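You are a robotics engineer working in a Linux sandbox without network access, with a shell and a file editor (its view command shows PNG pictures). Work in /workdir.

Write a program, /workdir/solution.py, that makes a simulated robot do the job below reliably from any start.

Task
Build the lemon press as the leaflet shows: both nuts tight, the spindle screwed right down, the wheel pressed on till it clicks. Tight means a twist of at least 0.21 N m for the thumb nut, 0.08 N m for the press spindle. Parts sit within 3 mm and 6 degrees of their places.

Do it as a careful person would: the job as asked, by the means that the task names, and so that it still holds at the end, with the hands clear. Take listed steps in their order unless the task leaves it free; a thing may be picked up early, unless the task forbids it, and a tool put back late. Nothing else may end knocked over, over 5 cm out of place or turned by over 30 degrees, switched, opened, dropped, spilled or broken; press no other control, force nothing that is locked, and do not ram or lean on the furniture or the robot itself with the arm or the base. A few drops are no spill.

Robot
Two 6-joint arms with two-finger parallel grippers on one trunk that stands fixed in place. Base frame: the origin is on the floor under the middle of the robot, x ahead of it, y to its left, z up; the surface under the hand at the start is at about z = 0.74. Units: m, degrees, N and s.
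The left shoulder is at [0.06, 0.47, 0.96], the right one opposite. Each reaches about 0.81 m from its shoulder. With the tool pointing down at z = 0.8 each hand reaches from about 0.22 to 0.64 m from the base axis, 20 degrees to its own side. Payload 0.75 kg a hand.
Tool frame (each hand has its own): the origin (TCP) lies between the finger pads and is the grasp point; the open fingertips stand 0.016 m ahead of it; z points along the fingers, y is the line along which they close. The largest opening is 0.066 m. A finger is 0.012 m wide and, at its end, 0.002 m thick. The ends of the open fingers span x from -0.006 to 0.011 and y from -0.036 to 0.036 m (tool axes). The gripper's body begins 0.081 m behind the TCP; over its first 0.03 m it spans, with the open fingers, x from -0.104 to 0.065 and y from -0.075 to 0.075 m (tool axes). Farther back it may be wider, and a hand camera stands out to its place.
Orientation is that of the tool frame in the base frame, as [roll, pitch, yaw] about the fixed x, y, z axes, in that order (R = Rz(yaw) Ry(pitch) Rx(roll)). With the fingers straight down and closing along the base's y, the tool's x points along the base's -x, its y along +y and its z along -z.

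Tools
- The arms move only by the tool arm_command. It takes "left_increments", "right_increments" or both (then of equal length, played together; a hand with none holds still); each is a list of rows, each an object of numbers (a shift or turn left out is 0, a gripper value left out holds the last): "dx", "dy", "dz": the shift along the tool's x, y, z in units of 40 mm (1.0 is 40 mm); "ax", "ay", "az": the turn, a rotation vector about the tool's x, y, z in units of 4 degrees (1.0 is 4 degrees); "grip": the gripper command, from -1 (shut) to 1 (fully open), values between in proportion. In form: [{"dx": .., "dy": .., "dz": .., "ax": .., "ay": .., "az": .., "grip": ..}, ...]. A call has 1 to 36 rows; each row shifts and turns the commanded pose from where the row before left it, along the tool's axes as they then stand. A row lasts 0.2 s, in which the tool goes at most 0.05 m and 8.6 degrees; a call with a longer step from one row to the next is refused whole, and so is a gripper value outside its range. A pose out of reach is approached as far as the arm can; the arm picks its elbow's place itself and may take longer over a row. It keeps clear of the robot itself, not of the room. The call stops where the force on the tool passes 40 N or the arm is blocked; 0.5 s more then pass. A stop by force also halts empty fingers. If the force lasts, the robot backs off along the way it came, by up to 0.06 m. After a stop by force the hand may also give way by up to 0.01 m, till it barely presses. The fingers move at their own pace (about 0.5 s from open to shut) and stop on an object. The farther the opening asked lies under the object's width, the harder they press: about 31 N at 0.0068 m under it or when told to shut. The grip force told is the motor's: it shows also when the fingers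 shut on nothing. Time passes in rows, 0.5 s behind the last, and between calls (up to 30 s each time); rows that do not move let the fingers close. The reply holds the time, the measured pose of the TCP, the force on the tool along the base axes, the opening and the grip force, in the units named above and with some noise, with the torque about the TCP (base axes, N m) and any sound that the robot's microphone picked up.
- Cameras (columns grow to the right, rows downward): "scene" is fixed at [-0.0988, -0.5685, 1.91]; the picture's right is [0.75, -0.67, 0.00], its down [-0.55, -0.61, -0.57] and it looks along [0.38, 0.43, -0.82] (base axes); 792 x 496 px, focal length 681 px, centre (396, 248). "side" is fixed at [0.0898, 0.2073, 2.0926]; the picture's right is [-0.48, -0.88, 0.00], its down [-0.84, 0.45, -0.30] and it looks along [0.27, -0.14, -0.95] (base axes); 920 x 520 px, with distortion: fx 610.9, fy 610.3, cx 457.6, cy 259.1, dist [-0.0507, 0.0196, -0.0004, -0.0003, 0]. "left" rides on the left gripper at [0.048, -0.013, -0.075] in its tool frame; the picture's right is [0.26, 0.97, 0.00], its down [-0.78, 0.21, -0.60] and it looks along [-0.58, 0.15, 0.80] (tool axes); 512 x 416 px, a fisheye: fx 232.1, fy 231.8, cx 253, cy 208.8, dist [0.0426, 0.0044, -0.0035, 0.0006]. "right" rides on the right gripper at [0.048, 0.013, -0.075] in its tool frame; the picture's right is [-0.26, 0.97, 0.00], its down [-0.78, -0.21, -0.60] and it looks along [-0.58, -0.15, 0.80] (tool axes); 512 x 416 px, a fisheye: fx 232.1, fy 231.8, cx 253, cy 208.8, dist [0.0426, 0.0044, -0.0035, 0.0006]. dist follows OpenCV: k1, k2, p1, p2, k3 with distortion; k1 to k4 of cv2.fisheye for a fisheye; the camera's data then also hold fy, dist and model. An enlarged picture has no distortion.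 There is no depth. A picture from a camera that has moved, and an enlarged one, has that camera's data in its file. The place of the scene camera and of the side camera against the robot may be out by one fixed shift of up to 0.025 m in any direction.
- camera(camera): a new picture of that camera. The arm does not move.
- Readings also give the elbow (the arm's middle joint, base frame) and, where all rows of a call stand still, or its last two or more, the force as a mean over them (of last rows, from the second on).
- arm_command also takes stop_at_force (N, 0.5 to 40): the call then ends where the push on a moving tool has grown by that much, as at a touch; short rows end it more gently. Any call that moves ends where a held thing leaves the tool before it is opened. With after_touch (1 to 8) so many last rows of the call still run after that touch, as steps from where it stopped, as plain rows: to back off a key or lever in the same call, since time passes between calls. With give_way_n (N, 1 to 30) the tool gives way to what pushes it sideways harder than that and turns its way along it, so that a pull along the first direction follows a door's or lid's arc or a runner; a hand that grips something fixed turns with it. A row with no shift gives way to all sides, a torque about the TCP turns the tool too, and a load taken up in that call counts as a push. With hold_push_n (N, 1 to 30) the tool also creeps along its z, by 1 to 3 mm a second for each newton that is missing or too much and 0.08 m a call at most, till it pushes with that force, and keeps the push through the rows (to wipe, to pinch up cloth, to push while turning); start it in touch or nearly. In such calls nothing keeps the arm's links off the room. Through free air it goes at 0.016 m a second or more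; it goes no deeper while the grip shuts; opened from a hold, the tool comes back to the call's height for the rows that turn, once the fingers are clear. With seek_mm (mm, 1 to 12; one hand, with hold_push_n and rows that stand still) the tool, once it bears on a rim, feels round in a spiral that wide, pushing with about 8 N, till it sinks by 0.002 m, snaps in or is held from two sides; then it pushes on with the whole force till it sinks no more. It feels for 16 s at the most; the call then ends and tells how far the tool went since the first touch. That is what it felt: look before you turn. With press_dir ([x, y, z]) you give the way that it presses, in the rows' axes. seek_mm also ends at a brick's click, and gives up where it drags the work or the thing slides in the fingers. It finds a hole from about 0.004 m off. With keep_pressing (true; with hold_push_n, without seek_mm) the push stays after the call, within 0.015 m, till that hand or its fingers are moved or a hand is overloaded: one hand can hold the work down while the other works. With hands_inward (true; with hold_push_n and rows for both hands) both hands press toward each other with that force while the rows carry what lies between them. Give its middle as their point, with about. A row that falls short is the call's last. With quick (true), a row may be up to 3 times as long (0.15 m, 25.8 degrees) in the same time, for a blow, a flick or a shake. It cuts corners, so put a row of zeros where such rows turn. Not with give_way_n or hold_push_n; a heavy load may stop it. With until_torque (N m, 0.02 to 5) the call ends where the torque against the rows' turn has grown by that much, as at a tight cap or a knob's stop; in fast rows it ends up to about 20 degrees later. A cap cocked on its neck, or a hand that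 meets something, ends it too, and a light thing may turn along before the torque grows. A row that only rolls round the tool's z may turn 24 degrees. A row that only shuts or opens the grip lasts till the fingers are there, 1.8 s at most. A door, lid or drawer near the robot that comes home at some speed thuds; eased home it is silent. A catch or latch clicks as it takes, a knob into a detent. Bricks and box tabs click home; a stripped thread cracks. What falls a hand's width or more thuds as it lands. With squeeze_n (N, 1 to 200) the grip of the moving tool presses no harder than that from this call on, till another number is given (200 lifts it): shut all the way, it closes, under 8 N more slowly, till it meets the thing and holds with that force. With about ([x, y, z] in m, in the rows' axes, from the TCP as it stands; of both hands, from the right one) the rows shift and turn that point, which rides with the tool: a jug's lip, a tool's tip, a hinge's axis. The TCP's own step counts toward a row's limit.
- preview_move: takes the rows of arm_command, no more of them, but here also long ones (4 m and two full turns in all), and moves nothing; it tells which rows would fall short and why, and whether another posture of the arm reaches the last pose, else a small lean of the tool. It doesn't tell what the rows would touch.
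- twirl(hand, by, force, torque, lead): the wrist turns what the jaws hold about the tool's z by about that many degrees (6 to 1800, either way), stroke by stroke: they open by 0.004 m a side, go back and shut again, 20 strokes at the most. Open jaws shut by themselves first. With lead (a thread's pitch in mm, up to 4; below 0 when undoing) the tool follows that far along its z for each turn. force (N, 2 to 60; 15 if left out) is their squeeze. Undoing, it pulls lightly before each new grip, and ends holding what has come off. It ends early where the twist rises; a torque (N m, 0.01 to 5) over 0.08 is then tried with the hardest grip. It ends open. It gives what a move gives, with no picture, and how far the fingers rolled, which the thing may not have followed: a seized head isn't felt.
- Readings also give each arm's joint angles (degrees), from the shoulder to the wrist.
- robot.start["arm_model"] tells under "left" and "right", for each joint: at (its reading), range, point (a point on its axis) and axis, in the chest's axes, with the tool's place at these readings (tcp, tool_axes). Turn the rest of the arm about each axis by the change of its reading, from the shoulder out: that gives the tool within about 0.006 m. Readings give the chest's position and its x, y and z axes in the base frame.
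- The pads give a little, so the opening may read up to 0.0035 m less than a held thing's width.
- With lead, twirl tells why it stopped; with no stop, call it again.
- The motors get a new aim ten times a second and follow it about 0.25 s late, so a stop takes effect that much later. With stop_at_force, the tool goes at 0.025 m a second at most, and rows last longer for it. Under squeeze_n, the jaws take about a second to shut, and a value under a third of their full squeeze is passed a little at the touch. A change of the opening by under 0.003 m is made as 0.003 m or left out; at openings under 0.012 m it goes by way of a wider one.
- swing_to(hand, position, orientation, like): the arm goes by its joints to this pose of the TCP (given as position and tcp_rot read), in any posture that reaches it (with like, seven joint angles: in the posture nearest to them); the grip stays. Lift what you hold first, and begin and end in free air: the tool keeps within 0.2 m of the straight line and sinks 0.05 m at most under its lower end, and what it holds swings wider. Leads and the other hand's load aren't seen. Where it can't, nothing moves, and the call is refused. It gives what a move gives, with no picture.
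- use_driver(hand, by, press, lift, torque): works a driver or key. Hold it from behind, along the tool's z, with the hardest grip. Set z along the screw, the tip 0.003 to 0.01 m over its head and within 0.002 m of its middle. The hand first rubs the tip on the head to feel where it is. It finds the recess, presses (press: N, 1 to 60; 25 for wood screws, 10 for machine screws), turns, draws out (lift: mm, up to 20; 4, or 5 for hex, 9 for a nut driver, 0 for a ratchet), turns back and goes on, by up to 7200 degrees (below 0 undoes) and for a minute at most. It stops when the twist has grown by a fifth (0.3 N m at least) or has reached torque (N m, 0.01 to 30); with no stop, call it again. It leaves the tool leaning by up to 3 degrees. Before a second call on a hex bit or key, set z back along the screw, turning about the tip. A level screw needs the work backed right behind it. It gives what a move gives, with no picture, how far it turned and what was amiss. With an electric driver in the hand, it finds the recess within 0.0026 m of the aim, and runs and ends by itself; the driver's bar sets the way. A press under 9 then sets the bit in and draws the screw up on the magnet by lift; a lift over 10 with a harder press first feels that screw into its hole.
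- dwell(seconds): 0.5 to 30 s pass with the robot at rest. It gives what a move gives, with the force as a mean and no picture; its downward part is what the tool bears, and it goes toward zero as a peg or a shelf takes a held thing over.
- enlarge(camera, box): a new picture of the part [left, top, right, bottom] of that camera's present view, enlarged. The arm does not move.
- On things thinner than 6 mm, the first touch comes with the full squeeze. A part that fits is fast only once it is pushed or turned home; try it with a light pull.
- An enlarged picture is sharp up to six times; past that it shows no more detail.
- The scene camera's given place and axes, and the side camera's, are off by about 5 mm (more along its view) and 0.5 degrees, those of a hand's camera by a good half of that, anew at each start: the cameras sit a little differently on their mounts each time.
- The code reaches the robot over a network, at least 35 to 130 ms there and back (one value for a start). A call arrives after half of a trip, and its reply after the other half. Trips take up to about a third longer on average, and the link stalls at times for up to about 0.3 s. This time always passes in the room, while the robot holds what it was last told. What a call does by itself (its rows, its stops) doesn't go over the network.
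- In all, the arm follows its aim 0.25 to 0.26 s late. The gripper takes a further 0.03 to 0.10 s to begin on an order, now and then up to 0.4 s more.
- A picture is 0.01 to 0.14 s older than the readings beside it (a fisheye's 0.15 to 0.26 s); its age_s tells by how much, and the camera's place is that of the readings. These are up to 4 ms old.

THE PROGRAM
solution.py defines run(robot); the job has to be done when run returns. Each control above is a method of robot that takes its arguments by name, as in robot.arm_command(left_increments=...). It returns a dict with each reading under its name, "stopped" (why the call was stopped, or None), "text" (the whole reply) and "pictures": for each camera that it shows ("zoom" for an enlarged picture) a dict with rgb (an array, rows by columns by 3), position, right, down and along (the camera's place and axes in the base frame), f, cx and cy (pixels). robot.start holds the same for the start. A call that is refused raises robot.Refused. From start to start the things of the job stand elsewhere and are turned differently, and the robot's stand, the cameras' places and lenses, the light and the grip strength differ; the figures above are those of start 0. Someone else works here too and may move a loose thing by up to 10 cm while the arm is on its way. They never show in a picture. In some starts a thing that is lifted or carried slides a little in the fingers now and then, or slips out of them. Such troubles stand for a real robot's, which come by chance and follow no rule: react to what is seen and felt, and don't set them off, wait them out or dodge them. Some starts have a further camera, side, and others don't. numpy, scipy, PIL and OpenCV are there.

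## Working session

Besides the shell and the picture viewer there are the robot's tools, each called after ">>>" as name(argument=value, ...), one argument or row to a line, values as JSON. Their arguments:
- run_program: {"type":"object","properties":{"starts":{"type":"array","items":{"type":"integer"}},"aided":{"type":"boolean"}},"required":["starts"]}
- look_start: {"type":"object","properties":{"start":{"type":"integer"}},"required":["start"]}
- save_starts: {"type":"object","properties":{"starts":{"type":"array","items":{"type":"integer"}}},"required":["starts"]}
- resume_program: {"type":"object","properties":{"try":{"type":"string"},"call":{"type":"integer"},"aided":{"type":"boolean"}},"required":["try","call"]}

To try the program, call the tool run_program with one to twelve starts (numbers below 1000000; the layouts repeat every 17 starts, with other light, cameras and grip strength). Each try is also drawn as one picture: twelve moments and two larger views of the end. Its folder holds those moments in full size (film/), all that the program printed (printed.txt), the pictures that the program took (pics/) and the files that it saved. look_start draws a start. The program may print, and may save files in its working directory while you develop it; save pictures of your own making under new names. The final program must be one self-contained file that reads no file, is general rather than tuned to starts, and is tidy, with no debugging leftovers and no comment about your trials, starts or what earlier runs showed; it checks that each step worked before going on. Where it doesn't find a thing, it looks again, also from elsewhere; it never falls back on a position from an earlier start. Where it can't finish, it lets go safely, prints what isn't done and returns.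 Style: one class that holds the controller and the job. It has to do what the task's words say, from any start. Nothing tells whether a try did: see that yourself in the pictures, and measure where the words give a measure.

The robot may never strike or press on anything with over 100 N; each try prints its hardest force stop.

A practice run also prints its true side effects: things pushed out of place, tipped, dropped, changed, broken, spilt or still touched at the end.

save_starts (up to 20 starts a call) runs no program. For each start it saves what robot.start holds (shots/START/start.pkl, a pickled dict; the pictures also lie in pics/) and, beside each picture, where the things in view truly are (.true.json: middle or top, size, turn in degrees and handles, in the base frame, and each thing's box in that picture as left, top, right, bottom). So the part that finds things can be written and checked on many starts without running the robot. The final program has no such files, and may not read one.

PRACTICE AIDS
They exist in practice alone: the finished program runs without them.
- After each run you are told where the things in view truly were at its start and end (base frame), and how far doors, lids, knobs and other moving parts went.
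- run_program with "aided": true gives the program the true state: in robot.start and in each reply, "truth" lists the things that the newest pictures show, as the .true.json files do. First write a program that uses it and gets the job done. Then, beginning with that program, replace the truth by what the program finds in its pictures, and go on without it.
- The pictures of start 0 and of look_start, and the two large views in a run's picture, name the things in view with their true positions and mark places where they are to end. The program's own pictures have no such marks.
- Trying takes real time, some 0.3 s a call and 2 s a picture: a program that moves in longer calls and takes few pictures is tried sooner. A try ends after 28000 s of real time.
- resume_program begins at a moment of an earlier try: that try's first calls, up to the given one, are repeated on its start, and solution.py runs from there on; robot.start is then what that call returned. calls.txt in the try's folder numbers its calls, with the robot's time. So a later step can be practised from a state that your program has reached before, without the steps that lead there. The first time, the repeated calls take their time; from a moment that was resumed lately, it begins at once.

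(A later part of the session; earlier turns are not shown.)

```bash
cd /workdir && cat src/60_handling.py
```

```text
    # ----------------------------------------------------------------------------------------------- handling

    def look(self, arm):
        arm.view = self.make_view(self.robot.camera(camera=arm.side)["pictures"][arm.side], arm.camera)
        return arm.view

    def confirm(self, view, body, *spreads):
        """Looks for a body where it should be, allowing it ever more play. True if it shows there in its colours."""
        recall = self.remember()
        for spread in spreads or [np.zeros(6)]:
            self.loosen(body, spread)
            share = self.observe(view, body)
            if share > 0.55 and self.resemblance(view, [body])[1] > max(0.25, 1.1 - share):
                return True
            recall()
        return False

    def root_of(self, body):
        return body if body.parent is None or body.parent.kind == "arm" else self.root_of(body.parent)

    def sight(self, view, body):
        """True if a resting body, or what it stands in, shows about where it should be."""
        root = self.root_of(body)
        if root.parent is not None:
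            return self.confirm(view, body, SLIP, 4 * SLIP)
        nudge = FLAT * [1, 1, 0, 0, 0, 40 / root.shape.radius]
        found = self.confirm(view, root, 0.4 * nudge, 4 * nudge)
        return found if root is body else self.confirm(view, body)

    def shows(self, arm, marks):
        """True if enough of one of the marks lies open to the arm's camera to tell where it is."""
        return any(len(self.edges(arm.view, mark.shape, invert(self.where(arm.camera)) @ self.where(mark),
                                  self.screens(arm.camera, mark))[0]) > 70 for mark in marks)

    def vantage(self, arm, hover, marks):
        """The pose nearest to a hover from which the marks show past the load."""
        points = self.obstacles(arm, self.other(arm))
        offsets = sorted(itertools.product((0, -45, 45, -90, 90), (0, -45, 45, -90, 90), (0, 45, 120, 160)), key=length)
        try:
            for offset in offsets:
                pose = shift(*offset) @ hover
                if self.effort(arm, [pose]) < np.inf and (not any(offset) or self.room(arm, pose, arm.opening, points, arm.held) > 8):
                    arm.joints = self.joints_for(arm, pose)
                    if self.shows(arm, marks):
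                        return pose
        finally:
            arm.joints = self.latest.stances[BOTH.index(arm.side)][0]
        return hover

    def holds(self, arm, view):
        return arm.opening > arm.grasp.width - 7 and self.confirm(view, arm.held, SLIP, 3 * SLIP, 7 * SLIP)

    def watch_load(self, arm, marks=()):
        """Looks how the load sits in the fingers and where the marks are that it is to meet."""
        view = self.look(arm)
        if not self.holds(arm, view):
            raise self.Trouble(f"the {arm.held.kind} is not in the fingers as it should be")
        if marks and not any([self.sight(view, marks[0])] + [self.confirm(view, mark) for mark in marks[1:]]) \
                and self.shows(arm, marks):
            self.lost = self.root_of(marks[0])
            raise self.Trouble(f"the {marks[0].kind} is not where it was")

    def close_in(self, arm, body, grasp):
        """Brings the open fingers round a body by sight and shuts them."""
        planned = self.where(body) @ grasp.pose
        self.travel(arm, planned @ shift(z=-STAND_OFF), grasp.opening)
        for distance in (STAND_OFF / 2, 0):
            if not self.sight(self.look(arm), body):
                self.lost = body
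                raise self.Trouble(f"the {body.kind} is not where it was")
            goal = self.where(body) @ grasp.pose
            if np.abs(twist_between(planned, goal)).max() > 9:
                raise self.Trouble(f"the {body.kind} has been moved")
            if not distance:
                self.settle(arm, goal @ shift(z=-STAND_OFF / 2), 2.5)
            self.slide(arm, goal @ shift(z=-distance - 1), 7, rest=1)
        self.settle(arm, goal, 0.9 if grasp.use == "twirl" else 1.2, height=0.6)
        self.set_grip(arm, 0)
        if abs(arm.opening + 1.5 - grasp.width) > 4:
            self.let_go(arm, grasp.opening)
            raise self.Trouble(f"the fingers missed the {body.kind}")

    def pick(self, arm, body, grasp):
        """Takes a body from where it rests, or from the other hand."""
        giver = self.other(arm)
        if giver.held is not body:
            self.park(giver)
        self.close_in(arm, body, grasp)
        along = twist_between(self.where(arm), self.where(body) @ grasp.pose) * [1, 0, 1, 0, 1, 0]
        self.put(body, arm, pose_of(along) @ invert(grasp.pose), [0.5, 0.25, 0.5, 1.5, 0.7, 0.7], kept=[1, 0, 1, 0, 1, 0])
        arm.held, arm.grasp = body, grasp
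        if giver.held is body:
            self.let_go(giver, giver.grasp.opening + 10)
            self.park(giver)
        else:
            self.slide(arm, shift(z=body.rise) @ self.where(arm), 6, rest=1)
        self.watch_load(arm)

    def let_go(self, arm, opening):
        arm.held, arm.aim_known = None, False
        self.set_grip(arm, opening)
        self.slide(arm, self.where(arm) @ shift(z=-STAND_OFF), 9, rest=1)

    def other(self, arm):
        return self.arms["right" if arm.side == "left" else "left"]

    def lower(self, arm, pose, speed=4.0):
        """Goes down to a pose, pressing a little if need be, and tells how far above it the tool stays."""
        self.slide(arm, pose, speed)
        if self.where(arm)[2, 3] > pose[2, 3] + 2:
            self.play([(arm, [arm.aim + self.line(arm, pose, pose, 1)[0] - arm.joints])])
        return self.where(arm)[2, 3] - pose[2, 3]

    def above(self, arm, goal, seat, height):
        """The tool's pose that holds its load at a height over its seat."""
        return self.where(goal.parent) @ shift(z=height) @ seat @ invert(arm.held.pose)

    def line_up(self, arm, goal, seat, aside=(0, 0)):
        """Brings the load's foot by sight to just over where it enters."""
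        for _ in range(3):
            self.slide(arm, self.above(arm, goal, seat, goal.entry + 7), 6, rest=1)
            before = self.above(arm, goal, seat, 0)
            self.watch_load(arm, goal.marks)
            if np.abs(twist_between(before, self.above(arm, goal, seat, 0))).max() < 2.5:
                break
        foot = place_points(arm.held.pose @ invert(seat), (seat @ shift(*arm.held.shape.middle))[:3, 3] * [1, 1, 0]
                            + UP * place_points(seat, arm.held.shape.corners)[:, 2].min())
        self.settle(arm, shift(*aside) @ self.above(arm, goal, seat, goal.entry + 3), 0.7, foot,
                    arm.held.shape.half[0] * (arm.held.kind not in ROUND))

    def enter(self, arm, goal, seat):
        """Starts the load into its seat, trying a little aside where it bears on a rim."""
        depth = min(goal.lead_in, goal.entry - goal.drop)
        for aside in PECKS:
            self.line_up(arm, goal, seat, aside)
            if self.lower(arm, shift(*aside) @ self.above(arm, goal, seat, goal.entry - depth)) < 0.5 * depth or depth < 4:
                return
        self.slide(arm, self.above(arm, goal, seat, goal.entry + HOVER), 9)
        raise self.Trouble(f"the {arm.held.kind} does not go in")

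    def put_in(self, arm, goal, seat):
        """Lowers the load into its seat and lets go."""
        body = arm.held
        self.enter(arm, goal, seat)
        if self.lower(arm, self.above(arm, goal, seat, goal.drop - 1.5), 9) > 4.5:
            self.slide(arm, self.above(arm, goal, seat, goal.entry + HOVER), 9)
            raise self.Trouble(f"the {body.kind} sticks on its way in")
        self.release(arm, goal, seat)
        self.check_seat(arm, body, goal)

    def release(self, arm, goal, seat):
        self.put(arm.held, goal.parent, seat, goal.play, kept=FLAT * (goal.parent is None))
        arm.held.rise = max(RISE, goal.entry + 10)
        self.let_go(arm, arm.grasp.width + 2 * RELEASE)

    @staticmethod
    def seated(body, goal):
        """True if the belief has the body in its seat."""
        if goal.parent is None or body.parent is not goal.parent or goal.loose:
            return False
        offset = place_points(body.pose, body.shape.middle) - place_points(goal.seat, body.shape.middle)
        offset[2] -= np.clip(offset[2], 0, goal.thread)
        turns = [twist_between(goal.seat @ alike, body.pose)[3:] * [1, 1, body.kind not in ROUND] for alike in goal.alike]
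        return length(offset) < 2.6 and length(np.array(turns)).min() < 5

    def check_seat(self, arm, body, goal):
        """Raises Trouble unless the body shows in its seat."""
        view = self.look(arm)
        for mark in goal.marks:
            self.confirm(view, mark)
        recall = self.remember()
        if not (self.confirm(view, body, *SEAT_DOUBTS) if goal.parent else self.sight(view, body)):
            self.lost = body
            raise self.Trouble(f"the {body.kind} is not where it was put")
        if goal.parent:
            if not self.seated(body, goal):
                raise self.Trouble(f"the {body.kind} is not seated")
            recall()
            self.confirm(view, body)

    @staticmethod
    def goal_for(body, parent, seat, **details):
        """Where a body is to go. Heights are counted from the seat: at the entry it meets its counterpart, at the drop
        it is let go, at the thread it begins to screw. It goes freely by the lead-in at least, and the play tells how
        loosely it sits. The marks are looked at on the way in. A push fit is loose until it has snapped in."""
        return Record(**{**dict(parent=parent, seat=seat, alike=ALIKE[body.kind], entry=0.0, drop=0.0, thread=0.0, lead_in=7.0,
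                                play=FLAT * [0.4, 0.4, 0, 0, 0, 0.5], marks=[], loose=False, sides=BOTH,
                                uses=("carry", "twirl"), finish=None), **details})

    def set_aside(self, body, goal, keep_clear=()):
        """Moves a body to a free spot on the table from where one grasp takes it to its goal, if it has one."""
        holder = [arm.side for arm in self.arms.values() if arm.held is body]
        for sides in (goal.sides, BOTH, *([side] for side in BOTH)):
            for pose in self.free_poses(body, sides, keep_clear):
                stop = self.goal_for(body, None, pose, uses=("carry", "twirl", "shift"), sides=holder or BOTH)
                if self.plan(body, self.where(body), stop) and (goal.seat is None or self.plan(body, pose, goal, fresh=True)):
                    return self.carry(body, stop)
        raise self.Trouble(f"no hand can take the {body.kind} where it belongs")

    def fetch(self, body, goal):
        """Takes a body and holds it over its goal; gives the arm and the seat."""
        plan = self.plan(body, self.where(body), goal)
        if plan is None:
            self.set_aside(body, goal)
            plan = self.plan(body, self.where(body), goal)
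        if plan and plan.arm.held is not body:
            self.pick(plan.arm, body, plan.grasp)
            plan = self.plan(body, self.where(body), goal)
        if plan is None:
            raise self.Trouble(f"the {body.kind} cannot be taken to its place from where it is")
        arm, seat = plan.arm, plan.seat
        if goal.parent:
            body.places = [(goal.parent, seat)] + [place for place in body.places if place[0] is not goal.parent]
        self.park(self.other(arm))
        hover = self.above(arm, goal, seat, goal.entry + HOVER)
        vantage = self.vantage(arm, hover, goal.marks) if goal.marks else hover
        self.travel(arm, vantage)
        self.watch_load(arm, goal.marks)
        moved = self.above(arm, goal, seat, goal.entry + HOVER)
        if np.abs(twist_between(vantage, moved)).max() > 8:
            self.travel(arm, moved)
        return arm, seat

    def carry(self, body, goal):
        if not self.seated(body, goal):
            arm, seat = self.fetch(body, goal)
            (goal.finish or self.put_in)(arm, goal, seat)

    def persist(self, action, *arguments):
        """Tries an action until it works, and between tries sorts out what has gone wrong."""
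        for tries_left in range(5, -1, -1):
            try:
                return action(*arguments)
            except self.Trouble:
                if not tries_left:
                    raise
            self.recover()

    def put_down(self, arm):
        """Lowers whatever the fingers hold onto a free part of the table until it touches, and lets go."""
        body, tool = arm.held, self.where(arm)
        height = length(place_points(body.pose, body.shape.corners)).max() + 10
        for spot in self.free_poses(body, [arm.side], ()):
            for pose in (shift(*spot[:3, 3] - self.where(body)[:3, 3]) @ tool, leaning(arm.side, spot[:3, 3])):
                steps = [shift(z=TABLE + z - pose[2, 3]) @ pose for z in np.arange(height, 20, -5)]
                if self.effort(arm, steps) < np.inf and self.room(arm, steps[-1], WIDEST, self.obstacles(arm), grazing=True) > 3:
                    self.travel(arm, steps[0])
                    any(self.lower(arm, step) > 3.5 for step in steps)
                    self.put(body, None, self.where(body), np.zeros(6))
                    return self.let_go(arm, min(WIDEST, arm.opening + 20))
        raise self.Trouble(f"there is no room to put the {body.kind} down")

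    def recover(self):
        """Frees a hand whose load is gone or askew, and searches for what is missing."""
        for arm in self.arms.values():
            if arm.held and not self.holds(arm, self.look(arm)):
                self.lost = arm.held
                if arm.opening > 0.2:
                    self.put_down(arm)
                else:
                    self.put(self.lost, None, self.where(self.lost), np.zeros(6))
                    arm.held = None
        if self.lost:
            self.search(self.lost)
            self.lost = None
```

```bash
cd /workdir && cat src/70_job.py dev0.py dev1.py
```

```text
    # ---------------------------------------------------------------------------------------------- searching

    def view_from(self, arm, pose):
        """A view of the table from a pose; the fingers in it tell where the camera sits on the hand."""
        self.park(self.other(arm))
        self.travel(arm, pose, None if arm.held else WIDEST)
        return self.look(arm)

    def scan(self, stations):
        return [self.view_from(arm, shift(x, y * np.sign(SHOULDER[side][1]), z) @ turn("y", 180 - tilt))
                for side, arm in self.arms.items() for x, y, z, tilt in stations]

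    def survey(self):
        """Finds the parts and what else stands on the table, and calibrates the arms on them."""
        views, missing = [], [body for body in self.bodies if body.kind in RESTINGS and body.parent is None]
        for stations in STATIONS:
            views += self.scan(stations)
            for view in views[::2]:
                self.revisit(view)
                for finger in view.camera.parent.fingers:
                    self.observe(view, finger)
            missing = [body for body in missing if not self.find(body, views, RESTINGS[body.kind][:1])]
            if not missing:
                return self.map_clutter(views)
        raise self.Trouble("not found: " + ", ".join(body.kind for body in missing))

    def look_round(self, spot):
        """Views of a spot from up to three sides, by the hand that is nearer to it."""
        arm, views = min(self.arms.values(), key=lambda arm: length(spot - SHOULDER[arm.side]) + 150 * bool(arm.held)), []
        for twist in (0, 70, -70):
            poses = [leaning(arm.side, spot, tilt, twist) @ shift(z=-distance) for distance in (140, 210, 280) for tilt in range(0, 49, 12)]
            pose = next((pose for pose in poses if self.effort(arm, [pose]) < np.inf
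                         and self.room(arm, pose, WIDEST, self.obstacles(arm), arm.held) > 25), None)
            if pose is not None:
                views.append(self.view_from(arm, pose))
        return views

    def count_sightings(self, views, test, *arguments):
        count = 0
        for view in views:
            self.revisit(view)
            count += test(view, *arguments)
        self.revisit(self.latest)
        return count

    def search(self, body):
        """Looks for a body in the places made for it, then on the table round where it last was, then all over it."""
        if self.where(body)[2, 3] > 0:
            body.last_seen = self.where(body)
        spot = body.last_seen[:3, 3] * [1, 1, 0] + (TABLE + 30) * UP
        views = self.look_round(spot)
        if body.parent is None and self.count_sightings(views, self.sight, body) > 1:
            return
        for parent, pose in body.places:
            if length(self.where(parent)[:3, 3] - spot) < 200:
                self.put(body, parent, pose, np.zeros(6))
                if not self.count_sightings(views, self.sight, self.root_of(parent)):
                    self.search(self.root_of(parent))
                if self.count_sightings(views, self.confirm, body, *SEAT_DOUBTS) > 1:
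                    return
        self.put(body, None, AWAY, np.zeros(6))
        body.rise = RISE
        restings = [(turn("z", yaw_of(body.last_seen @ invert(resting)) - period / 2) @ resting, period)
                    for resting, period in RESTINGS[body.kind]]
        if not (self.find(body, views, restings) or any(self.find(body, self.scan(stations), restings) for stations in STATIONS)):
            raise self.Trouble(f"the {body.kind} cannot be found")

    # ------------------------------------------------------------------------------------------------ the base

    def base_path(self, target, bend):
        """Poses of the base on its way to a target; the bend tells how late it moves sideways."""
        start = self.where(self.base)
        step = np.r_[target[:2, 3] - start[:2, 3], yaw_of(invert(start) @ target)]
        return [on_table(*np.r_[start[:2, 3], yaw_of(start)] + step * [share, share ** bend, share ** bend])
                for share in np.linspace(0, 1, 25)]

    def awkwardness(self, pose):
        """How badly a base at this pose suits the arms: the left works upright all over the pan, the right at its rod."""
        left, right = (length((pose[:3, 3] - SHOULDER[side])[:2]) for side in ("left", "right"))
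        rod = length((place_points(pose, np.array([ROD_OFFSET, 0, 0])) - SHOULDER["right"])[:2])
        overhang = self.front - place_points(pose, self.base.shape.corners[:12])[:, 0].min()
        return (2 * max(0, left - 535) + 0.5 * max(0, right - 570) + 2 * max(0, overhang + 8) + 0.5 * abs(yaw_of(pose) + 90)
                + 10 * (max(0, left - 562) + max(0, rod - 565) + max(0, overhang - 25)))

    def plan_base(self):
        """The way to the handiest place that the base can be drawn to without meeting anything but the nuts."""
        others = cKDTree(self.obstacles(self.base, *self.nuts, *self.arms.values())[:, :2])
        outline = self.base.shape.points[self.base.shape.points[:, 2] < 2]
        least = min(9, others.query(place_points(self.where(self.base), outline)[:, :2])[0].min() - 1)
        targets = [on_table(*pose) for pose in itertools.product(range(320, 460, 6), range(-40, 170, 6), range(-120, -59, 6))]
        best, best_cost = None, np.inf
        for cost, target in sorted(((self.awkwardness(target), target) for target in targets), key=lambda pair: pair[0]):
            if cost >= best_cost:
                break
            spare = others.query(place_points(target, outline)[:, :2])[0].min()
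            cost += 2 * max(0, 25 - spare)
            if spare > 9 and cost < best_cost:
                for path in (self.base_path(target, bend) for bend in (1, 2.5, 0.5)):
                    if others.query(np.vstack([place_points(pose, outline)[:, :2] for pose in path]))[0].min() > least:
                        best, best_cost = path, cost
                        break
        if best is None:
            raise self.Trouble("there is no room for the base within reach")
        return best

    def rod_grasp(self, arm, path):
        """The grasp of the rod on an arm's side that serves all along the base's way."""
        points = self.obstacles(*self.arms.values(), self.base)
        own = self.skin_of(self.base, path[0])[0]
        grasps = [grasp for grasp in GRASPS["base"] if (grasp.pose[0, 3] > 0) == (arm.side == "right")]
        efforts = [self.effort(arm, self.pick_poses(path[0] @ grasp.pose, 0) + self.pick_poses(path[-1] @ grasp.pose, 0))
                   + abs((path[0] @ grasp.pose)[0, 0]) for grasp in grasps]
        for k in np.argsort(efforts)[:np.isfinite(efforts).sum()]:
            pose, opening = path[0] @ grasps[k].pose, grasps[k].opening
            if (self.room(arm, pose, opening, own) > 4 and min(self.room(arm, at, opening, points) for at in self.pick_poses(pose, 0)) > 6
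                    and self.room(arm, pose, opening, self.obstacles(arm, self.base)) > 25):
                return grasps[k]
        raise self.Trouble("the base's rods are out of reach")

    def draw_base_near(self):
        """Clears the nuts out of the way and draws the base by both rods to where the hands can work upright."""
        path = self.plan_base()
        if self.awkwardness(self.where(self.base)) < self.awkwardness(path[-1]) + 22:
            return
        swept = [place_points(pose, self.base.shape.skin[::20])[:, :2] for pose in path[::3] + [on_table(self.front + 95, 10, 90)]]
        self.nuts.sort(key=lambda nut: -self.where(nut)[1, 3])
        for nut, side in zip(self.nuts, BOTH):
            if min(length(points - self.where(nut)[:2, 3]).min() for points in swept) < 40:
                self.set_aside(nut, self.goal_for(nut, None, None, sides=[side]), swept)
        arms = list(self.arms.values())
        self.park(*arms)
        try:
            for arm in arms:
                arm.grasp = self.rod_grasp(arm, path)
                self.close_in(arm, self.base, arm.grasp)
            grips = [invert(self.where(self.base)) @ self.where(arm) for arm in arms]
            path = [pose @ pose_of(share * twist_between(path[0], self.where(self.base))) for pose, share in zip(path, np.linspace(1, 0, len(path)))]
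            self.play([(arm, self.aims_along(arm, [self.line(arm, pose @ grip, pose @ grip, 1)[0] for pose in path]))
                       for arm, grip in zip(arms, grips)])
            self.play([(arm, np.linspace(arm.aim, arm.aim + self.line(arm, path[-1] @ grip, path[-1] @ grip, 1)[0] - arm.joints, 4))
                       for arm, grip in zip(arms, grips)])
        finally:
            holding = [arm for arm in arms if 2 < arm.opening < 12]
            if len(holding) == 2:
                left, right = (place_points(self.where(arm), np.array([3, 0, 4.1])) for arm in arms)
                self.put(self.base, None, on_table(*(left + right)[:2] / 2, np.arctan2(*(right - left)[1::-1]) / RADIAN),
                         FLAT * [2, 2, 0, 0, 0, 1])
            for arm in holding:
                self.play([(arm, [arm.joints + self.leads(arm, arm.joints).mean(axis=0)])])
                self.let_go(arm, arm.grasp.opening)
        for arm in arms:
            if not self.sight(self.look(arm), self.base):
                self.lost = self.base
                raise self.Trouble("the base is not where it was drawn to")
        if self.awkwardness(self.where(self.base)) > self.awkwardness(path[-1]) + 30:
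            raise self.Trouble("the base has not come along")

    # ------------------------------------------------------------------------------------------------- the job

    def fit_pan(self):
        self.persist(self.carry, self.pan, self.goal_for(self.pan, self.base, shift(z=PLATE_TOP), entry=8, marks=[self.base]))

    def fit_staves(self):
        for stave, angle in zip(self.staves, range(90, 450, 36)):
            seat = turn("z", angle) @ shift(POCKET_RADIUS, 0, PAN_FLOOR) @ turn("z", 90)
            self.persist(self.carry, stave, self.goal_for(stave, self.pan, seat, entry=BOSS_TOP - PAN_FLOOR, marks=[self.base, self.pan],
                                                          play=[0.4, 0.4, 0.1, 0.5, 0.5, 1.5]))

    def fit_hoop(self):
        seat = shift(z=PAN_FLOOR + STAVE_LENGTH + 3 - HOOP_HEIGHT)
        self.persist(self.carry, self.hoop, self.goal_for(self.hoop, self.pan, seat, entry=12, drop=5, marks=[self.base, self.pan],
                                                          play=[0.7, 0.7, 0.2, 0.2, 0.2, 0]))

    def fit_ram(self):
        self.persist(self.carry, self.ram, self.goal_for(self.ram, self.pan, shift(z=BOSS_TOP), entry=54, marks=[self.base, self.pan, self.hoop],
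                                                         play=[0.8, 0.8, 0.2, 0.1, 0.1, 0]))

    def fit_tubes(self):
        for tube, x in zip(self.tubes, (-ROD_OFFSET, ROD_OFFSET)):
            self.persist(self.carry, tube, self.goal_for(tube, self.base, shift(x, 0, PLATE_TOP), entry=ROD_TOP - PLATE_TOP,
                                                         marks=[self.base, self.pan]))

    def fit_beam(self):
        height = PLATE_TOP + TUBE_LENGTH
        self.persist(self.carry, self.beam, self.goal_for(self.beam, self.base, shift(z=height), entry=ROD_TOP - height,
                                                          marks=[self.base, self.pan, *self.tubes], play=[0.3, 0.3, 0.2, 0.2, 0.1, 0.2]))

    def fit_nuts(self):
        height = PLATE_TOP + TUBE_LENGTH + BEAM_HEIGHT
        for nut, x in zip(self.nuts, (-ROD_OFFSET, ROD_OFFSET)):
            goal = self.goal_for(nut, self.base, shift(x, 0, height), sides=["left" if x < 0 else "right"], entry=ROD_TOP - height, lead_in=4.5, thread=8.7, uses=["twirl"],
                                 marks=[self.base, self.beam], finish=self.start_thread, pitch=1.25, torque=0.21, grip=HARD_GRIP)
            self.persist(self.carry, nut, goal)
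            self.persist(self.screw_home, nut, goal)

    def offer(self, arm, goal, seat):
        """The load stays where it is, for the other hand to take."""

    def bring_spindle(self, goal):
        """The spindle lies on its side, so the right hand takes it by the thread and offers its collar to the left."""
        if self.arms["left"].held is not self.spindle and not self.seated(self.spindle, goal):
            meeting = shift(self.where(self.base)[0, 3], 0, TABLE + 205) @ turn("x", -45)
            self.carry(self.spindle, self.goal_for(self.spindle, None, meeting, uses=["offer"], sides=["right"], finish=self.offer))
        self.carry(self.spindle, goal)

    def fit_spindle(self):
        height = PLATE_TOP + BOSS_TOP + RAM_HEIGHT + THREAD_LENGTH
        goal = self.goal_for(self.spindle, self.base, shift(z=height), entry=PLATE_TOP + TUBE_LENGTH + BEAM_HEIGHT + THREAD_LENGTH - height,
                             thread=10.0, uses=["twirl"], sides=["left"], marks=[self.base, self.beam], finish=self.start_thread,
                             pitch=2.0, torque=0.08, grip=LIGHT_GRIP)
        self.persist(self.bring_spindle, goal)
        self.persist(self.screw_home, self.spindle, goal)

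    def press_on(self, arm, goal, seat):
        """Sets the load on its peg and presses ever harder until it clicks."""
        body = arm.held
        self.enter(arm, goal, seat)
        self.lower(arm, self.above(arm, goal, seat, 2))
        try:
            for force in (8, 13, *range(17, 40, 3)):
                if goal.loose:
                    self.push(arm, self.where(body)[:3, 3], force)
                    goal.loose = not self.has_clicked()
        except self.Trouble:
            goal.loose = not self.has_clicked()
        self.push(arm, self.where(body)[:3, 3], 0)
        if goal.loose:
            raise self.Trouble(f"the {body.kind} does not click")
        self.release(arm, goal, seat)
        self.check_seat(arm, body, goal)

    def has_clicked(self):
        return "snap" in self.latest.heard or "click" in self.latest.heard

    def fit_wheel(self):
        self.persist(self.carry, self.wheel, self.goal_for(self.wheel, self.spindle, shift(z=COLLAR_HEIGHT), entry=STUB_TOP - COLLAR_HEIGHT,
                                                           loose=True, marks=[self.base, self.beam], finish=self.press_on))


    def stand_down(self):
        """Puts down what the hands still hold and takes them clear."""
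        for arm in self.arms.values():
            if arm.held and arm.opening > 0.2:
                self.put_down(arm)
            arm.held = None
            self.park(arm)
import pickle, time, traceback
class Spy:
    """records every call"""
    def __init__(s,robot): s._r=robot; s.start=robot.start; s.Refused=robot.Refused; s.rec=[]; s.tag='start'; s.keep('start',{},robot.start); s.t=0
    def keep(s,name,k,r):
        d={a:v for a,v in r.items() if a!='pictures'}; d['call']=name; d['args']=k; d['tag']=s.tag
        d['pictures']={c:dict(p,rgb=cv2.imencode('.png',p['rgb'])[1]) for c,p in r.get('pictures',{}).items()}; s.rec.append(d); s.t=r.get('time_s',getattr(s,'t',0))
    def __getattr__(s,name):
        def f(**k):
            r=getattr(s._r,name)(**k); s.keep(name,k,r); return r
        return f
    def save(s): pickle.dump(s.rec,open('rec.pkl','wb'))
LOG=open('log.txt','w') if __name__!='offline' else None
def log(*a): print(*a,file=LOG,flush=True)
np.set_printoptions(precision=2,suppress=True,linewidth=200)
import functools,io
def P(T): return np.round(np.r_[T[:3,3],Rotation.from_matrix(T[:3,:3]).as_euler('ZYX',True)],1)
def brief(x):
    if isinstance(x,Record):
        if hasattr(x,'side'): return x.side[0].upper()
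        if hasattr(x,'kind'): return x.kind
        if hasattr(x,'cost') and hasattr(x,'arm'): return f'<{x.arm.side} cost {x.cost:.2f} tilt {angle_between(x.pick[:3,2],-UP):.0f}/{angle_between(x.put[:3,2],-UP):.0f} {x.grasp.use}>'
        return '.'
    if isinstance(x,np.ndarray): return str(P(x)) if x.shape==(4,4) else str(x.round(1)) if x.size<7 else '#'
    if isinstance(x,(float,np.floating)): return f'{x:.2f}'
    if isinstance(x,(list,tuple)): return '('+','.join(map(brief,x))+')' if len(x)<5 else '#'
    return str(x)[:40]
DEPTH=[0]
def traced(name,extra=None,head=False):
    f=getattr(PressBuilder,name)
    def g(s,*a,**k):
        if head: log(' '*DEPTH[0]+f'[{len(s.robot.rec)-1} t{s.robot.t:.0f}]>',name,*map(brief,a))
        DEPTH[0]+=head; t0=time.process_time(); pre=extra(s,a,None) if extra else None
        try: r=f(s,*a,**k)
        except PressBuilder.Trouble as e:
            if not getattr(e,'told',0): log(' '*DEPTH[0]+'TROUBLE',name,e); e.told=1
            raise
        finally: DEPTH[0]-=head
        dt=time.process_time()-t0
        if not head: log(' '*DEPTH[0]+f'[{len(s.robot.rec)-1}]',name,*[brief(x) for x in a if isinstance(x,Record) and hasattr(x,'kind')],'->',brief(r) if not isinstance(r,dict) else '',extra(s,a,pre) if extra else '',f'cpu{dt:.1f}' if dt>.6 else '')
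        return r
    setattr(PressBuilder,name,g)
def x_conf(s,a,pre):
    if pre is None: s.obs=[]; return invert(s.where(a[0].camera))@s.where(a[1])@shift(*a[1].shape.middle)
    T=invert(s.where(a[0].camera))@s.where(a[1])@shift(*a[1].shape.middle); return f'{twist_between(pre,T).round(1)} {s.obs}'
def x_move(s,a,pre): return 1 if pre is None else f'miss {(s.where(a[0])-a[1])[:3,3].round(1)} calls {len(s.robot.rec)-s.n0}' if 1 else 0
def x_move(s,a,pre):
    if pre is None: return len(s.robot.rec)
    return f'miss {(s.where(a[0])-a[1])[:3,3].round(1)} n{len(s.robot.rec)-pre}'
_obs,_res=PressBuilder.observe,PressBuilder.resemblance
def obs(s,v,b): r=_obs(s,v,b); s.__dict__.setdefault('obs',[]).append(round(float(r),2)); return r
def res(s,v,b): r=_res(s,v,b); s.__dict__.setdefault('obs',[]).append([round(float(x),2) for x in r]); return r
PressBuilder.observe,PressBuilder.resemblance=obs,res
for n in 'put_down look_round pick put_in set_aside search recover survey draw_base_near check_seat line_up close_in'.split()+[n for n in 'start_thread screw_home press_on offer hand_over'.split() if hasattr(PressBuilder,n)]: traced(n,head=True)
traced('confirm',x_conf); traced('settle',x_move); traced('lower',x_move); traced('travel',x_move); traced('plan'); traced('stroke',lambda s,a,p:1 if p is None else f'wound {s.wound(a[0]):.0f}'); traced('take_thread',lambda s,a,p:1 if p is None else f'z {a[1].pose[2,3]:.1f} tcp {(invert(s.where(a[1]))@s.where(a[0]))[:3,3].round(1)}'); traced('find',lambda s,a,p: 1 if p is None else P(s.where(a[0])))
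def x_push(s,a,p):
    if p is None: return 1
    r=s.robot.rec[-1]; arm=a[0]
    return f"F {r[arm.side+'_force']} T {r[arm.side+'_ft_torque']} lead {(arm.aim-arm.joints).round(2)} tcp {P(s.where(arm))} load {P(invert(s.where(s.base))@s.where(arm.held)) if arm.held else ''} "+' | '.join(l for l in r['text'].splitlines() if not l.startswith(('left','right','chest','time')))
traced('push',x_push); traced('set_grip',lambda s,a,p: 1 if p is None else f'open {a[0].opening:.1f} f {a[0].grip_force}'); traced('plan_base',lambda s,a,p:1)
_look=PressBuilder.look
def look(s,arm):
    v=_look(s,arm); s.robot.rec[-1]['belief']=[(b.kind,s.where(b)) for b in s.bodies]; return v
PressBuilder.look=look
def state(b):
    r=b.robot; b.robot=None
    for a in b.arms.values():
        if getattr(a,'view',None): a.view.slopes={}; a.view.colours={}
    d=pickle.dumps({k:v for k,v in b.__dict__.items()}); b.robot=r; return d
def run(robot):
    spy=Spy(robot); b=PressBuilder(spy); t0=time.time(); steps=STEPS
    if RESUME:
        b.__dict__.update(pickle.load(open(RESUME,'rb'))); b.robot=spy; b.note(robot.start)
    try:
        for name in steps:
            spy.tag=name if isinstance(name,str) else 'x'; log('=====',name,len(spy.rec)-1,'t',spy.t,'real',round(time.time()-t0),'cpu',round(time.process_time()))
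            if name=='draw_base_near': b.persist(b.draw_base_near)
            elif isinstance(name,str): getattr(b,name)()
            else: name(b)
            open(f'after_{spy.tag}_{len(spy.rec)-1}.pkl','wb').write(state(b))
        print('DONE')
    except Exception as e: log(traceback.format_exc()); print('EXC',spy.tag,repr(e))
    spy.save(); print('real',round(time.time()-t0),'robot',spy.t)
```

```bash
cd /workdir && for s in 4 8 1 6 3 10; do echo "== $s"; grep -n "TROUBLE\|=====\|recover\|search" runs/017_start$s/log.txt | cut -c1-150; done; ls runs/017_start4 runs/017_start4/film
```

```text
== 4
1:===== survey 0 t 0 real 0 cpu 1
24:===== draw_base_near 20 t 25.8 real 146 cpu 30
96:===== fit_pan 88 t 152.1 real 296 cpu 39
107:   TROUBLE close_in the pan is not where it was
108:[93 t163]> recover
109: [93 t163]> search pan
171:===== draw_base_near 147 t 244.9 real 417 cpu 51
193:===== fit_staves 172 t 284.4 real 474 cpu 54
505:===== fit_hoop 407 t 601.7 real 909 cpu 79
535:===== fit_ram 426 t 630.9 real 951 cpu 85
561: TROUBLE put_in the ram sticks on its way in
562:[445 t662]> recover
598:===== fit_tubes 469 t 689.6 real 1057 cpu 90
663:===== fit_beam 517 t 761.5 real 1166 cpu 96
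699:===== fit_nuts 541 t 794.8 real 1213 cpu 99
873: TROUBLE take_thread the nut is not on its thread
875:[727 t1084]> recover
876: [727 t1084]> search nut
914:===== fit_spindle 764 t 1132.5 real 1747 cpu 115
1030:===== fit_wheel 894 t 1324.7 real 2020 cpu 122
1066:===== stand_down 922 t 1363.8 real 2086 cpu 125
== 8
1:===== survey 0 t 0 real 0 cpu 1
24:===== draw_base_near 20 t 25.0 real 146 cpu 30
96:===== fit_pan 98 t 166.3 real 316 cpu 40
103:  TROUBLE close_in the pan is not where it was
104:[104 t183]> recover
105: [104 t183]> search pan
143:===== draw_base_near 139 t 249.2 real 414 cpu 49
165:===== fit_staves 166 t 297.2 real 481 cpu 54
483:===== fit_hoop 410 t 637.6 real 948 cpu 82
513:===== fit_ram 432 t 673.9 real 1013 cpu 90
546:===== fit_tubes 452 t 708.3 real 1063 cpu 94
610:===== fit_beam 503 t 781.2 real 1166 cpu 100
646:===== fit_nuts 529 t 813.6 real 1215 cpu 102
820: TROUBLE take_thread the fingers missed the nut
822:[727 t1115]> recover
828:  TROUBLE close_in the nut is not where it was
830:[731 t1119]> recover
831: [731 t1119]> search nut
872:===== fit_spindle 766 t 1164.8 real 1749 cpu 117
1014:===== fit_wheel 904 t 1372.0 real 2045 cpu 127
1049:===== stand_down 931 t 1408.7 real 2101 cpu 131
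== 1
1:===== survey 0 t 0 real 0 cpu 1
24:===== draw_base_near 20 t 25.3 real 155 cpu 32
96:===== fit_pan 95 t 158.9 real 307 cpu 42
109:[110 t179]> recover
155:===== draw_base_near 154 t 240.6 real 411 cpu 50
177:===== fit_staves 183 t 286.6 real 477 cpu 54
501:===== fit_hoop 430 t 608.3 real 908 cpu 82
531:===== fit_ram 452 t 644.4 real 970 cpu 90
564:===== fit_tubes 476 t 682.6 real 1029 cpu 94
628:===== fit_beam 524 t 750.7 real 1132 cpu 101
665:===== fit_nuts 551 t 785.0 real 1178 cpu 103
755: TROUBLE take_thread the nut is not on its thread
757:[650 t933]> recover
758: [650 t933]> search nut
903:===== fit_spindle 802 t 1140.9 real 1730 cpu 120
1290: TROUBLE set_aside no hand can take the spindle where it belongs
1291:[802 t1141]> recover
1678: TROUBLE set_aside no hand can take the spindle where it belongs
1679:[802 t1141]> recover
2066: TROUBLE set_aside no hand can take the spindle where it belongs
2067:[802 t1141]> recover
2454: TROUBLE set_aside no hand can take the spindle where it belongs
2455:[802 t1141]> recover
2842: TROUBLE set_aside no hand can take the spindle where it belongs
2843:[802 t1141]> recover
3230: TROUBLE set_aside no hand can take the spindle where it belongs
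== 6
1:===== survey 0 t 0 real 0 cpu 1
24:===== draw_base_near 20 t 25.7 real 154 cpu 32
96:===== fit_pan 102 t 170.7 real 321 cpu 41
125:===== draw_base_near 126 t 203.7 real 365 cpu 45
128:===== fit_staves 126 t 203.7 real 366 cpu 46
266: TROUBLE put_in the stave sticks on its way in
267:[242 t351]> recover
425:[364 t512]> recover
472:[390 t542]> recover
519:[416 t569]> recover
621:===== fit_hoop 486 t 653.6 real 994 cpu 80
651:===== fit_ram 512 t 688.6 real 1045 cpu 85
677: TROUBLE put_in the ram sticks on its way in
678:[535 t723]> recover
701:  TROUBLE check_seat the ram is not seated
702:[550 t740]> recover
738:===== fit_tubes 576 t 776.8 real 1176 cpu 93
802:===== fit_beam 620 t 844.1 real 1272 cpu 99
814:TROUBLE travel the arm was stopped: stopped in row 14 (right hand): the held thing left the tool; the commanded pose is now the measured one
815:[630 t860]> recover
816: [631 t860]> search beam
866:===== fit_nuts 664 t 907.5 real 1360 cpu 107
956: TROUBLE take_thread the nut is not on its thread
958:[764 t1064]> recover
959: [764 t1064]> search nut
1093:===== fit_spindle 910 t 1271.8 real 1901 cpu 123
1105:TROUBLE travel the arm was stopped: stopped in row 6 (right hand): the held thing left the tool; the commanded pose is now the measured one
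1106:[924 t1290]> recover
1107: [925 t1290]> search spindle
1246: TROUBLE screw_home the spindle does not come to its stop
1247:[1074 t1534]> recover
1259: TROUBLE take_thread the spindle is not on its thread
1261:[1088 t1556]> recover
1262: [1088 t1556]> search spindle
1366: TROUBLE take_thread the spindle is not on its thread
1368:[1202 t1744]> recover
1369: [1202 t1744]> search spindle
1424: TROUBLE take_thread the spindle is not on its thread
1426:[1254 t1831]> recover
1427: [1254 t1831]> search spindle
1535: TROUBLE screw_home the spindle does not come to its stop
1536:[1371 t2024]> recover
1622: TROUBLE screw_home the spindle does not come to its stop
== 3
1:===== survey 0 t 0 real 0 cpu 1
24:===== draw_base_near 20 t 27.0 real 151 cpu 31
66:  TROUBLE set_aside the nut cannot be taken to its place from where it is
67:[56 t104]> recover
104:  TROUBLE set_aside no hand can take the nut where it belongs
105:[57 t104]> recover
142:  TROUBLE set_aside no hand can take the nut where it belongs
143:[58 t104]> recover
180:  TROUBLE set_aside no hand can take the nut where it belongs
181:[59 t104]> recover
218:  TROUBLE set_aside no hand can take the nut where it belongs
219:[60 t104]> recover
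256:  TROUBLE set_aside no hand can take the nut where it belongs
== 10
1:===== survey 0 t 0 real 0 cpu 1
24:===== draw_base_near 20 t 25.6 real 170 cpu 31
96:===== fit_pan 93 t 156.5 real 325 cpu 39
125:===== draw_base_near 120 t 194.3 real 373 cpu 43
128:===== fit_staves 120 t 194.3 real 373 cpu 44
440:===== fit_hoop 344 t 483.9 real 775 cpu 71
470:===== fit_ram 368 t 520.8 real 832 cpu 78
482:TROUBLE travel the arm was stopped: stopped in row 6 (left hand): the held thing left the tool; the commanded pose is now the measured one
483:[379 t540]> recover
484: [380 t540]> search ram
504:TROUBLE travel there is no clear way for the hand
505:[397 t567]> recover
508:TROUBLE travel there is no clear way for the hand
509:[398 t567]> recover
512:TROUBLE travel there is no clear way for the hand
513:[399 t567]> recover
516:TROUBLE travel there is no clear way for the hand
517:[400 t567]> recover
520:TROUBLE travel there is no clear way for the hand
runs/017_start4:
after_draw_base_near_172.pkl
after_draw_base_near_88.pkl
after_fit_beam_541.pkl
after_fit_hoop_426.pkl
after_fit_nuts_764.pkl
after_fit_pan_147.pkl
after_fit_ram_469.pkl
after_fit_spindle_894.pkl
after_fit_staves_407.pkl
after_fit_tubes_517.pkl
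after_fit_wheel_922.pkl
after_stand_down_924.pkl
after_survey_20.pkl
calls.txt
film
film.png
log.txt
pics
printed.txt
rec.pkl
solution.py

runs/017_start4/film:
00_0s.png
01_64s.png
02_106s.png
03_174s.png
04_245s.png
05_340s.png
06_472s.png
07_655s.png
08_851s.png
09_1048s.png
10_1224s.png
11_1369s.png
```

View /workdir/runs/017_start4/film.png

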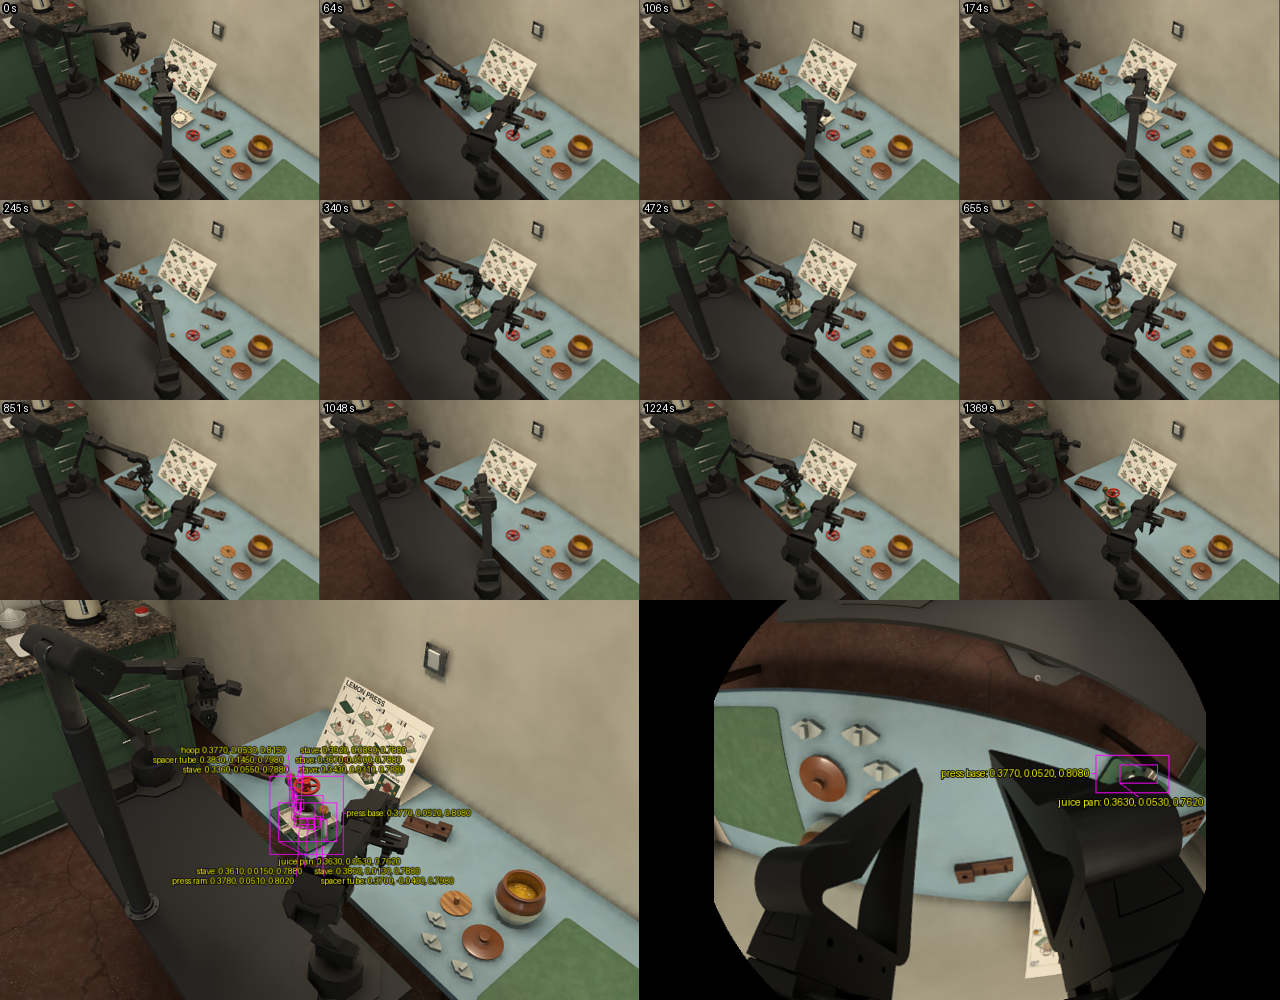

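```bash
cd /workdir && sed -n 535,598p runs/017_start4/log.txt | cut -c1-170; cat runs/017_start4/printed.txt | cut -c1-400 | tail -20
```

```text
===== fit_ram 426 t 630.9 real 951 cpu 85
[426] plan ram -> <left cost 0.14 tilt 0/0 carry>  
[426 t631]> pick L ram .
 [426 t631]> close_in L ram .
  [428] travel L -> None miss [0.8 0.7 1.1] n2 
  [429] confirm ram -> True [-1.6 -0.2  0.1  0.   0.   0. ] [0.91, [1.0, 0.89, 0.9]] 
  [431] confirm ram -> True [-0.5  0.1  0.1  0.  -0.   0. ] [0.92, [1.0, 0.89, 0.86]] 
  [431] settle L -> None miss [0.5 0.7 0.2] n0 
  [432] settle L -> None miss [0.2 0.6 1.1] n0 
  [433] set_grip L ->  open 26.8 f 32.9 
 [435] confirm ram -> True [ 0.1 -0.  -0.2  0.2 -0.2  0. ] [0.9, [0.96, 0.88, 0.87]] 
[435] plan ram -> <left cost 0.14 tilt 0/0 carry>  
[436] travel L -> None miss [ 0.1  1.5 -1.4] n1 cpu0.7
[437] confirm ram -> True [ 0.2  0.2 -0.3  0.1  0.  -0. ] [0.82, [0.9, 0.75, 0.25]] 
[437] confirm base -> True [ 0.  -0.2 -0.2 -0.  -0.   0. ] [0.95, [0.92, 0.77, 0.65]] 
[437] confirm pan -> True [ 0.1  0.1  0.   0.  -0.  -0. ] [0.84, [0.91, 0.58, 0.02]] 
[437] confirm hoop -> True [ 0.2  0.  -0.2  0.  -0.   0. ] [0.87, [0.87, 0.8, 0.01]] 
[437 t652]> put_in L . [ 0.  0. 15. 45.  0.  0.]
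 [437 t652]> line_up L . [ 0.  0. 15. 45.  0.  0.] (0,0)
  [439] confirm ram -> True [ 0.2  0.1 -0.1  0.1 -0.2 -0. ] [0.88, [0.92, 0.75, 0.25]] 
  [439] confirm base -> True [-0.3  0.3  0.2  0.   0.   0. ] [0.98, [0.9, 0.77, 0.62]] 
  [439] confirm pan -> True [ 0.1  0.1  0.1  0.  -0.  -0. ] [0.86, [0.88, 0.59, 0.03]] 
  [439] confirm hoop -> True [ 0.1 -0.  -0.   0.  -0.   0. ] [0.88, [0.82, 0.82, 0.01]] 
  [440] settle L -> None miss [-0.3  0.  -0.7] n1 
 [442] lower L -> -0.42 miss [ 0.7 -0.  -0.4] n2 
 [444] lower L -> 10.90 miss [ 9.6 -1.1 10.9] n2 
 TROUBLE put_in the ram sticks on its way in
[445 t662]> recover
 [446] confirm ram -> True [ 0.3  0.1 -0.3  0.2 -0.9 -0. ] [0.58, [0.83, 0.6, 0.19]] 
[446] plan ram -> <left cost 0.13 tilt 1/1 carry>  
[447] travel L -> None miss [ 0.1 -0.8 -1.4] n1 
[448] confirm ram -> True [ -7.8  -4.5   3.1 -14.3  24.3   0. ] [0.44, 0.5, 0.91, [0.93, 0.74, 0.21]] 
[448] confirm base -> True [ 0.  -0.1  0.3  0.  -0.   0. ] [0.94, [0.9, 0.77, 0.67]] 
[448] confirm pan -> True [-0.1 -0.2  0.1 -0.   0.  -0. ] [0.73, [0.88, 0.49, 0.03]] 
[448] confirm hoop -> False [0. 0. 0. 0. 0. 0.] [0.46] 
[449] travel L -> None miss [-0.1 -0.  -0.7] n1 
[449 t668]> put_in L . [ 0.  0. 15. 45.  0.  0.]
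 [449 t668]> line_up L . [ 0.  0. 15. 45.  0.  0.] (0,0)
  [451] confirm ram -> True [-0.1 -0.1  0.1  0.2 -0.2 -0. ] [0.96, [0.54, 0.7, 0.24]] 
  [451] confirm base -> True [-0.5 -0.2 -0.3  0.   0.1 -0. ] [0.97, [0.68, 0.77, 0.8]] 
  [451] confirm pan -> True [-0.1  0.   0.1  0.  -0.  -0. ] [0.81, [0.68, 0.46, 0.1]] 
  [451] confirm hoop -> False [0. 0. 0. 0. 0. 0.] [0.52] 
  [455] settle L -> None miss [ 0.8  0.2 -2.2] n4 
 [457] lower L -> 3.51 miss [ 0.8 -0.6  3.5] n2 
 [457 t676]> line_up L . [ 0.  0. 15. 45.  0.  0.] (0,0)
  [459] confirm ram -> True [ 0.7  1.   0.2  2.5 -1.6  0. ] [0.9, [0.44, 0.75, 0.24]] 
  [459] confirm base -> True [ 0.2  0.1 -0.   0.  -0.   0. ] [0.99, [0.67, 0.77, 0.79]] 
  [459] confirm pan -> True [-0.1 -0.   0.1 -0.  -0.  -0. ] [0.8, [0.67, 0.4, 0.1]] 
  [459] confirm hoop -> True [-0.2  0.1 -0.  -0.  -0.  -0. ] [0.86, [0.79, 0.9, 0.1]] 
  [461] confirm ram -> True [-0.1 -0.1  0.1  0.2 -0.2  0. ] [0.95, [0.48, 0.73, 0.22]] 
  [461] confirm base -> True [ 0.3 -0.1 -0.1  0.  -0.  -0.1] [0.97, [0.68, 0.75, 0.83]] 
  [461] confirm pan -> True [-0.1 -0.   0.1  0.  -0.  -0. ] [0.73, [0.67, 0.45, 0.11]] 
  [461] confirm hoop -> True [-0.1  0.1 -0.  -0.  -0.  -0. ] [0.86, [0.8, 0.86, 0.1]] 
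  [463] settle L -> None miss [0.3 0.4 1. ] n2 
 [464] lower L -> -1.51 miss [ 0.1  1.  -1.5] n1 
 [466] lower L -> 1.92 miss [ 1.4 -1.2  1.9] n2 
 [467] set_grip L ->  open 37.8 f 0.0 
 [468 t690]> check_seat L ram .
  [469] confirm base -> True [-0.1 -0.1 -0.1 -0.  -0.   0. ] [0.97, [0.75, 0.8, 0.71]] 
  [469] confirm pan -> True [ 0.  -0.2  0.1 -0.   0.   0. ] [0.76, [0.73, 0.38, 0.02]] 
  [469] confirm hoop -> True [-0.3  0.2 -0.1 -0.  -0.  -0. ] [0.84, [0.86, 0.85, 0.2]] 
  [469] confirm ram -> True [ 1.8 -0.4  1.1  0.3 -0.1  0. ] [0.88, [0.52, 0.66, 0.03]] 
  [469] confirm ram -> True [ 2.3 -0.   0.2  0.   0.   0. ] [0.86, [0.53, 0.66, 0.03]] 
===== fit_tubes 469 t 689.6 real 1057 cpu 90
DONE
real 2090 robot 1368.9
```

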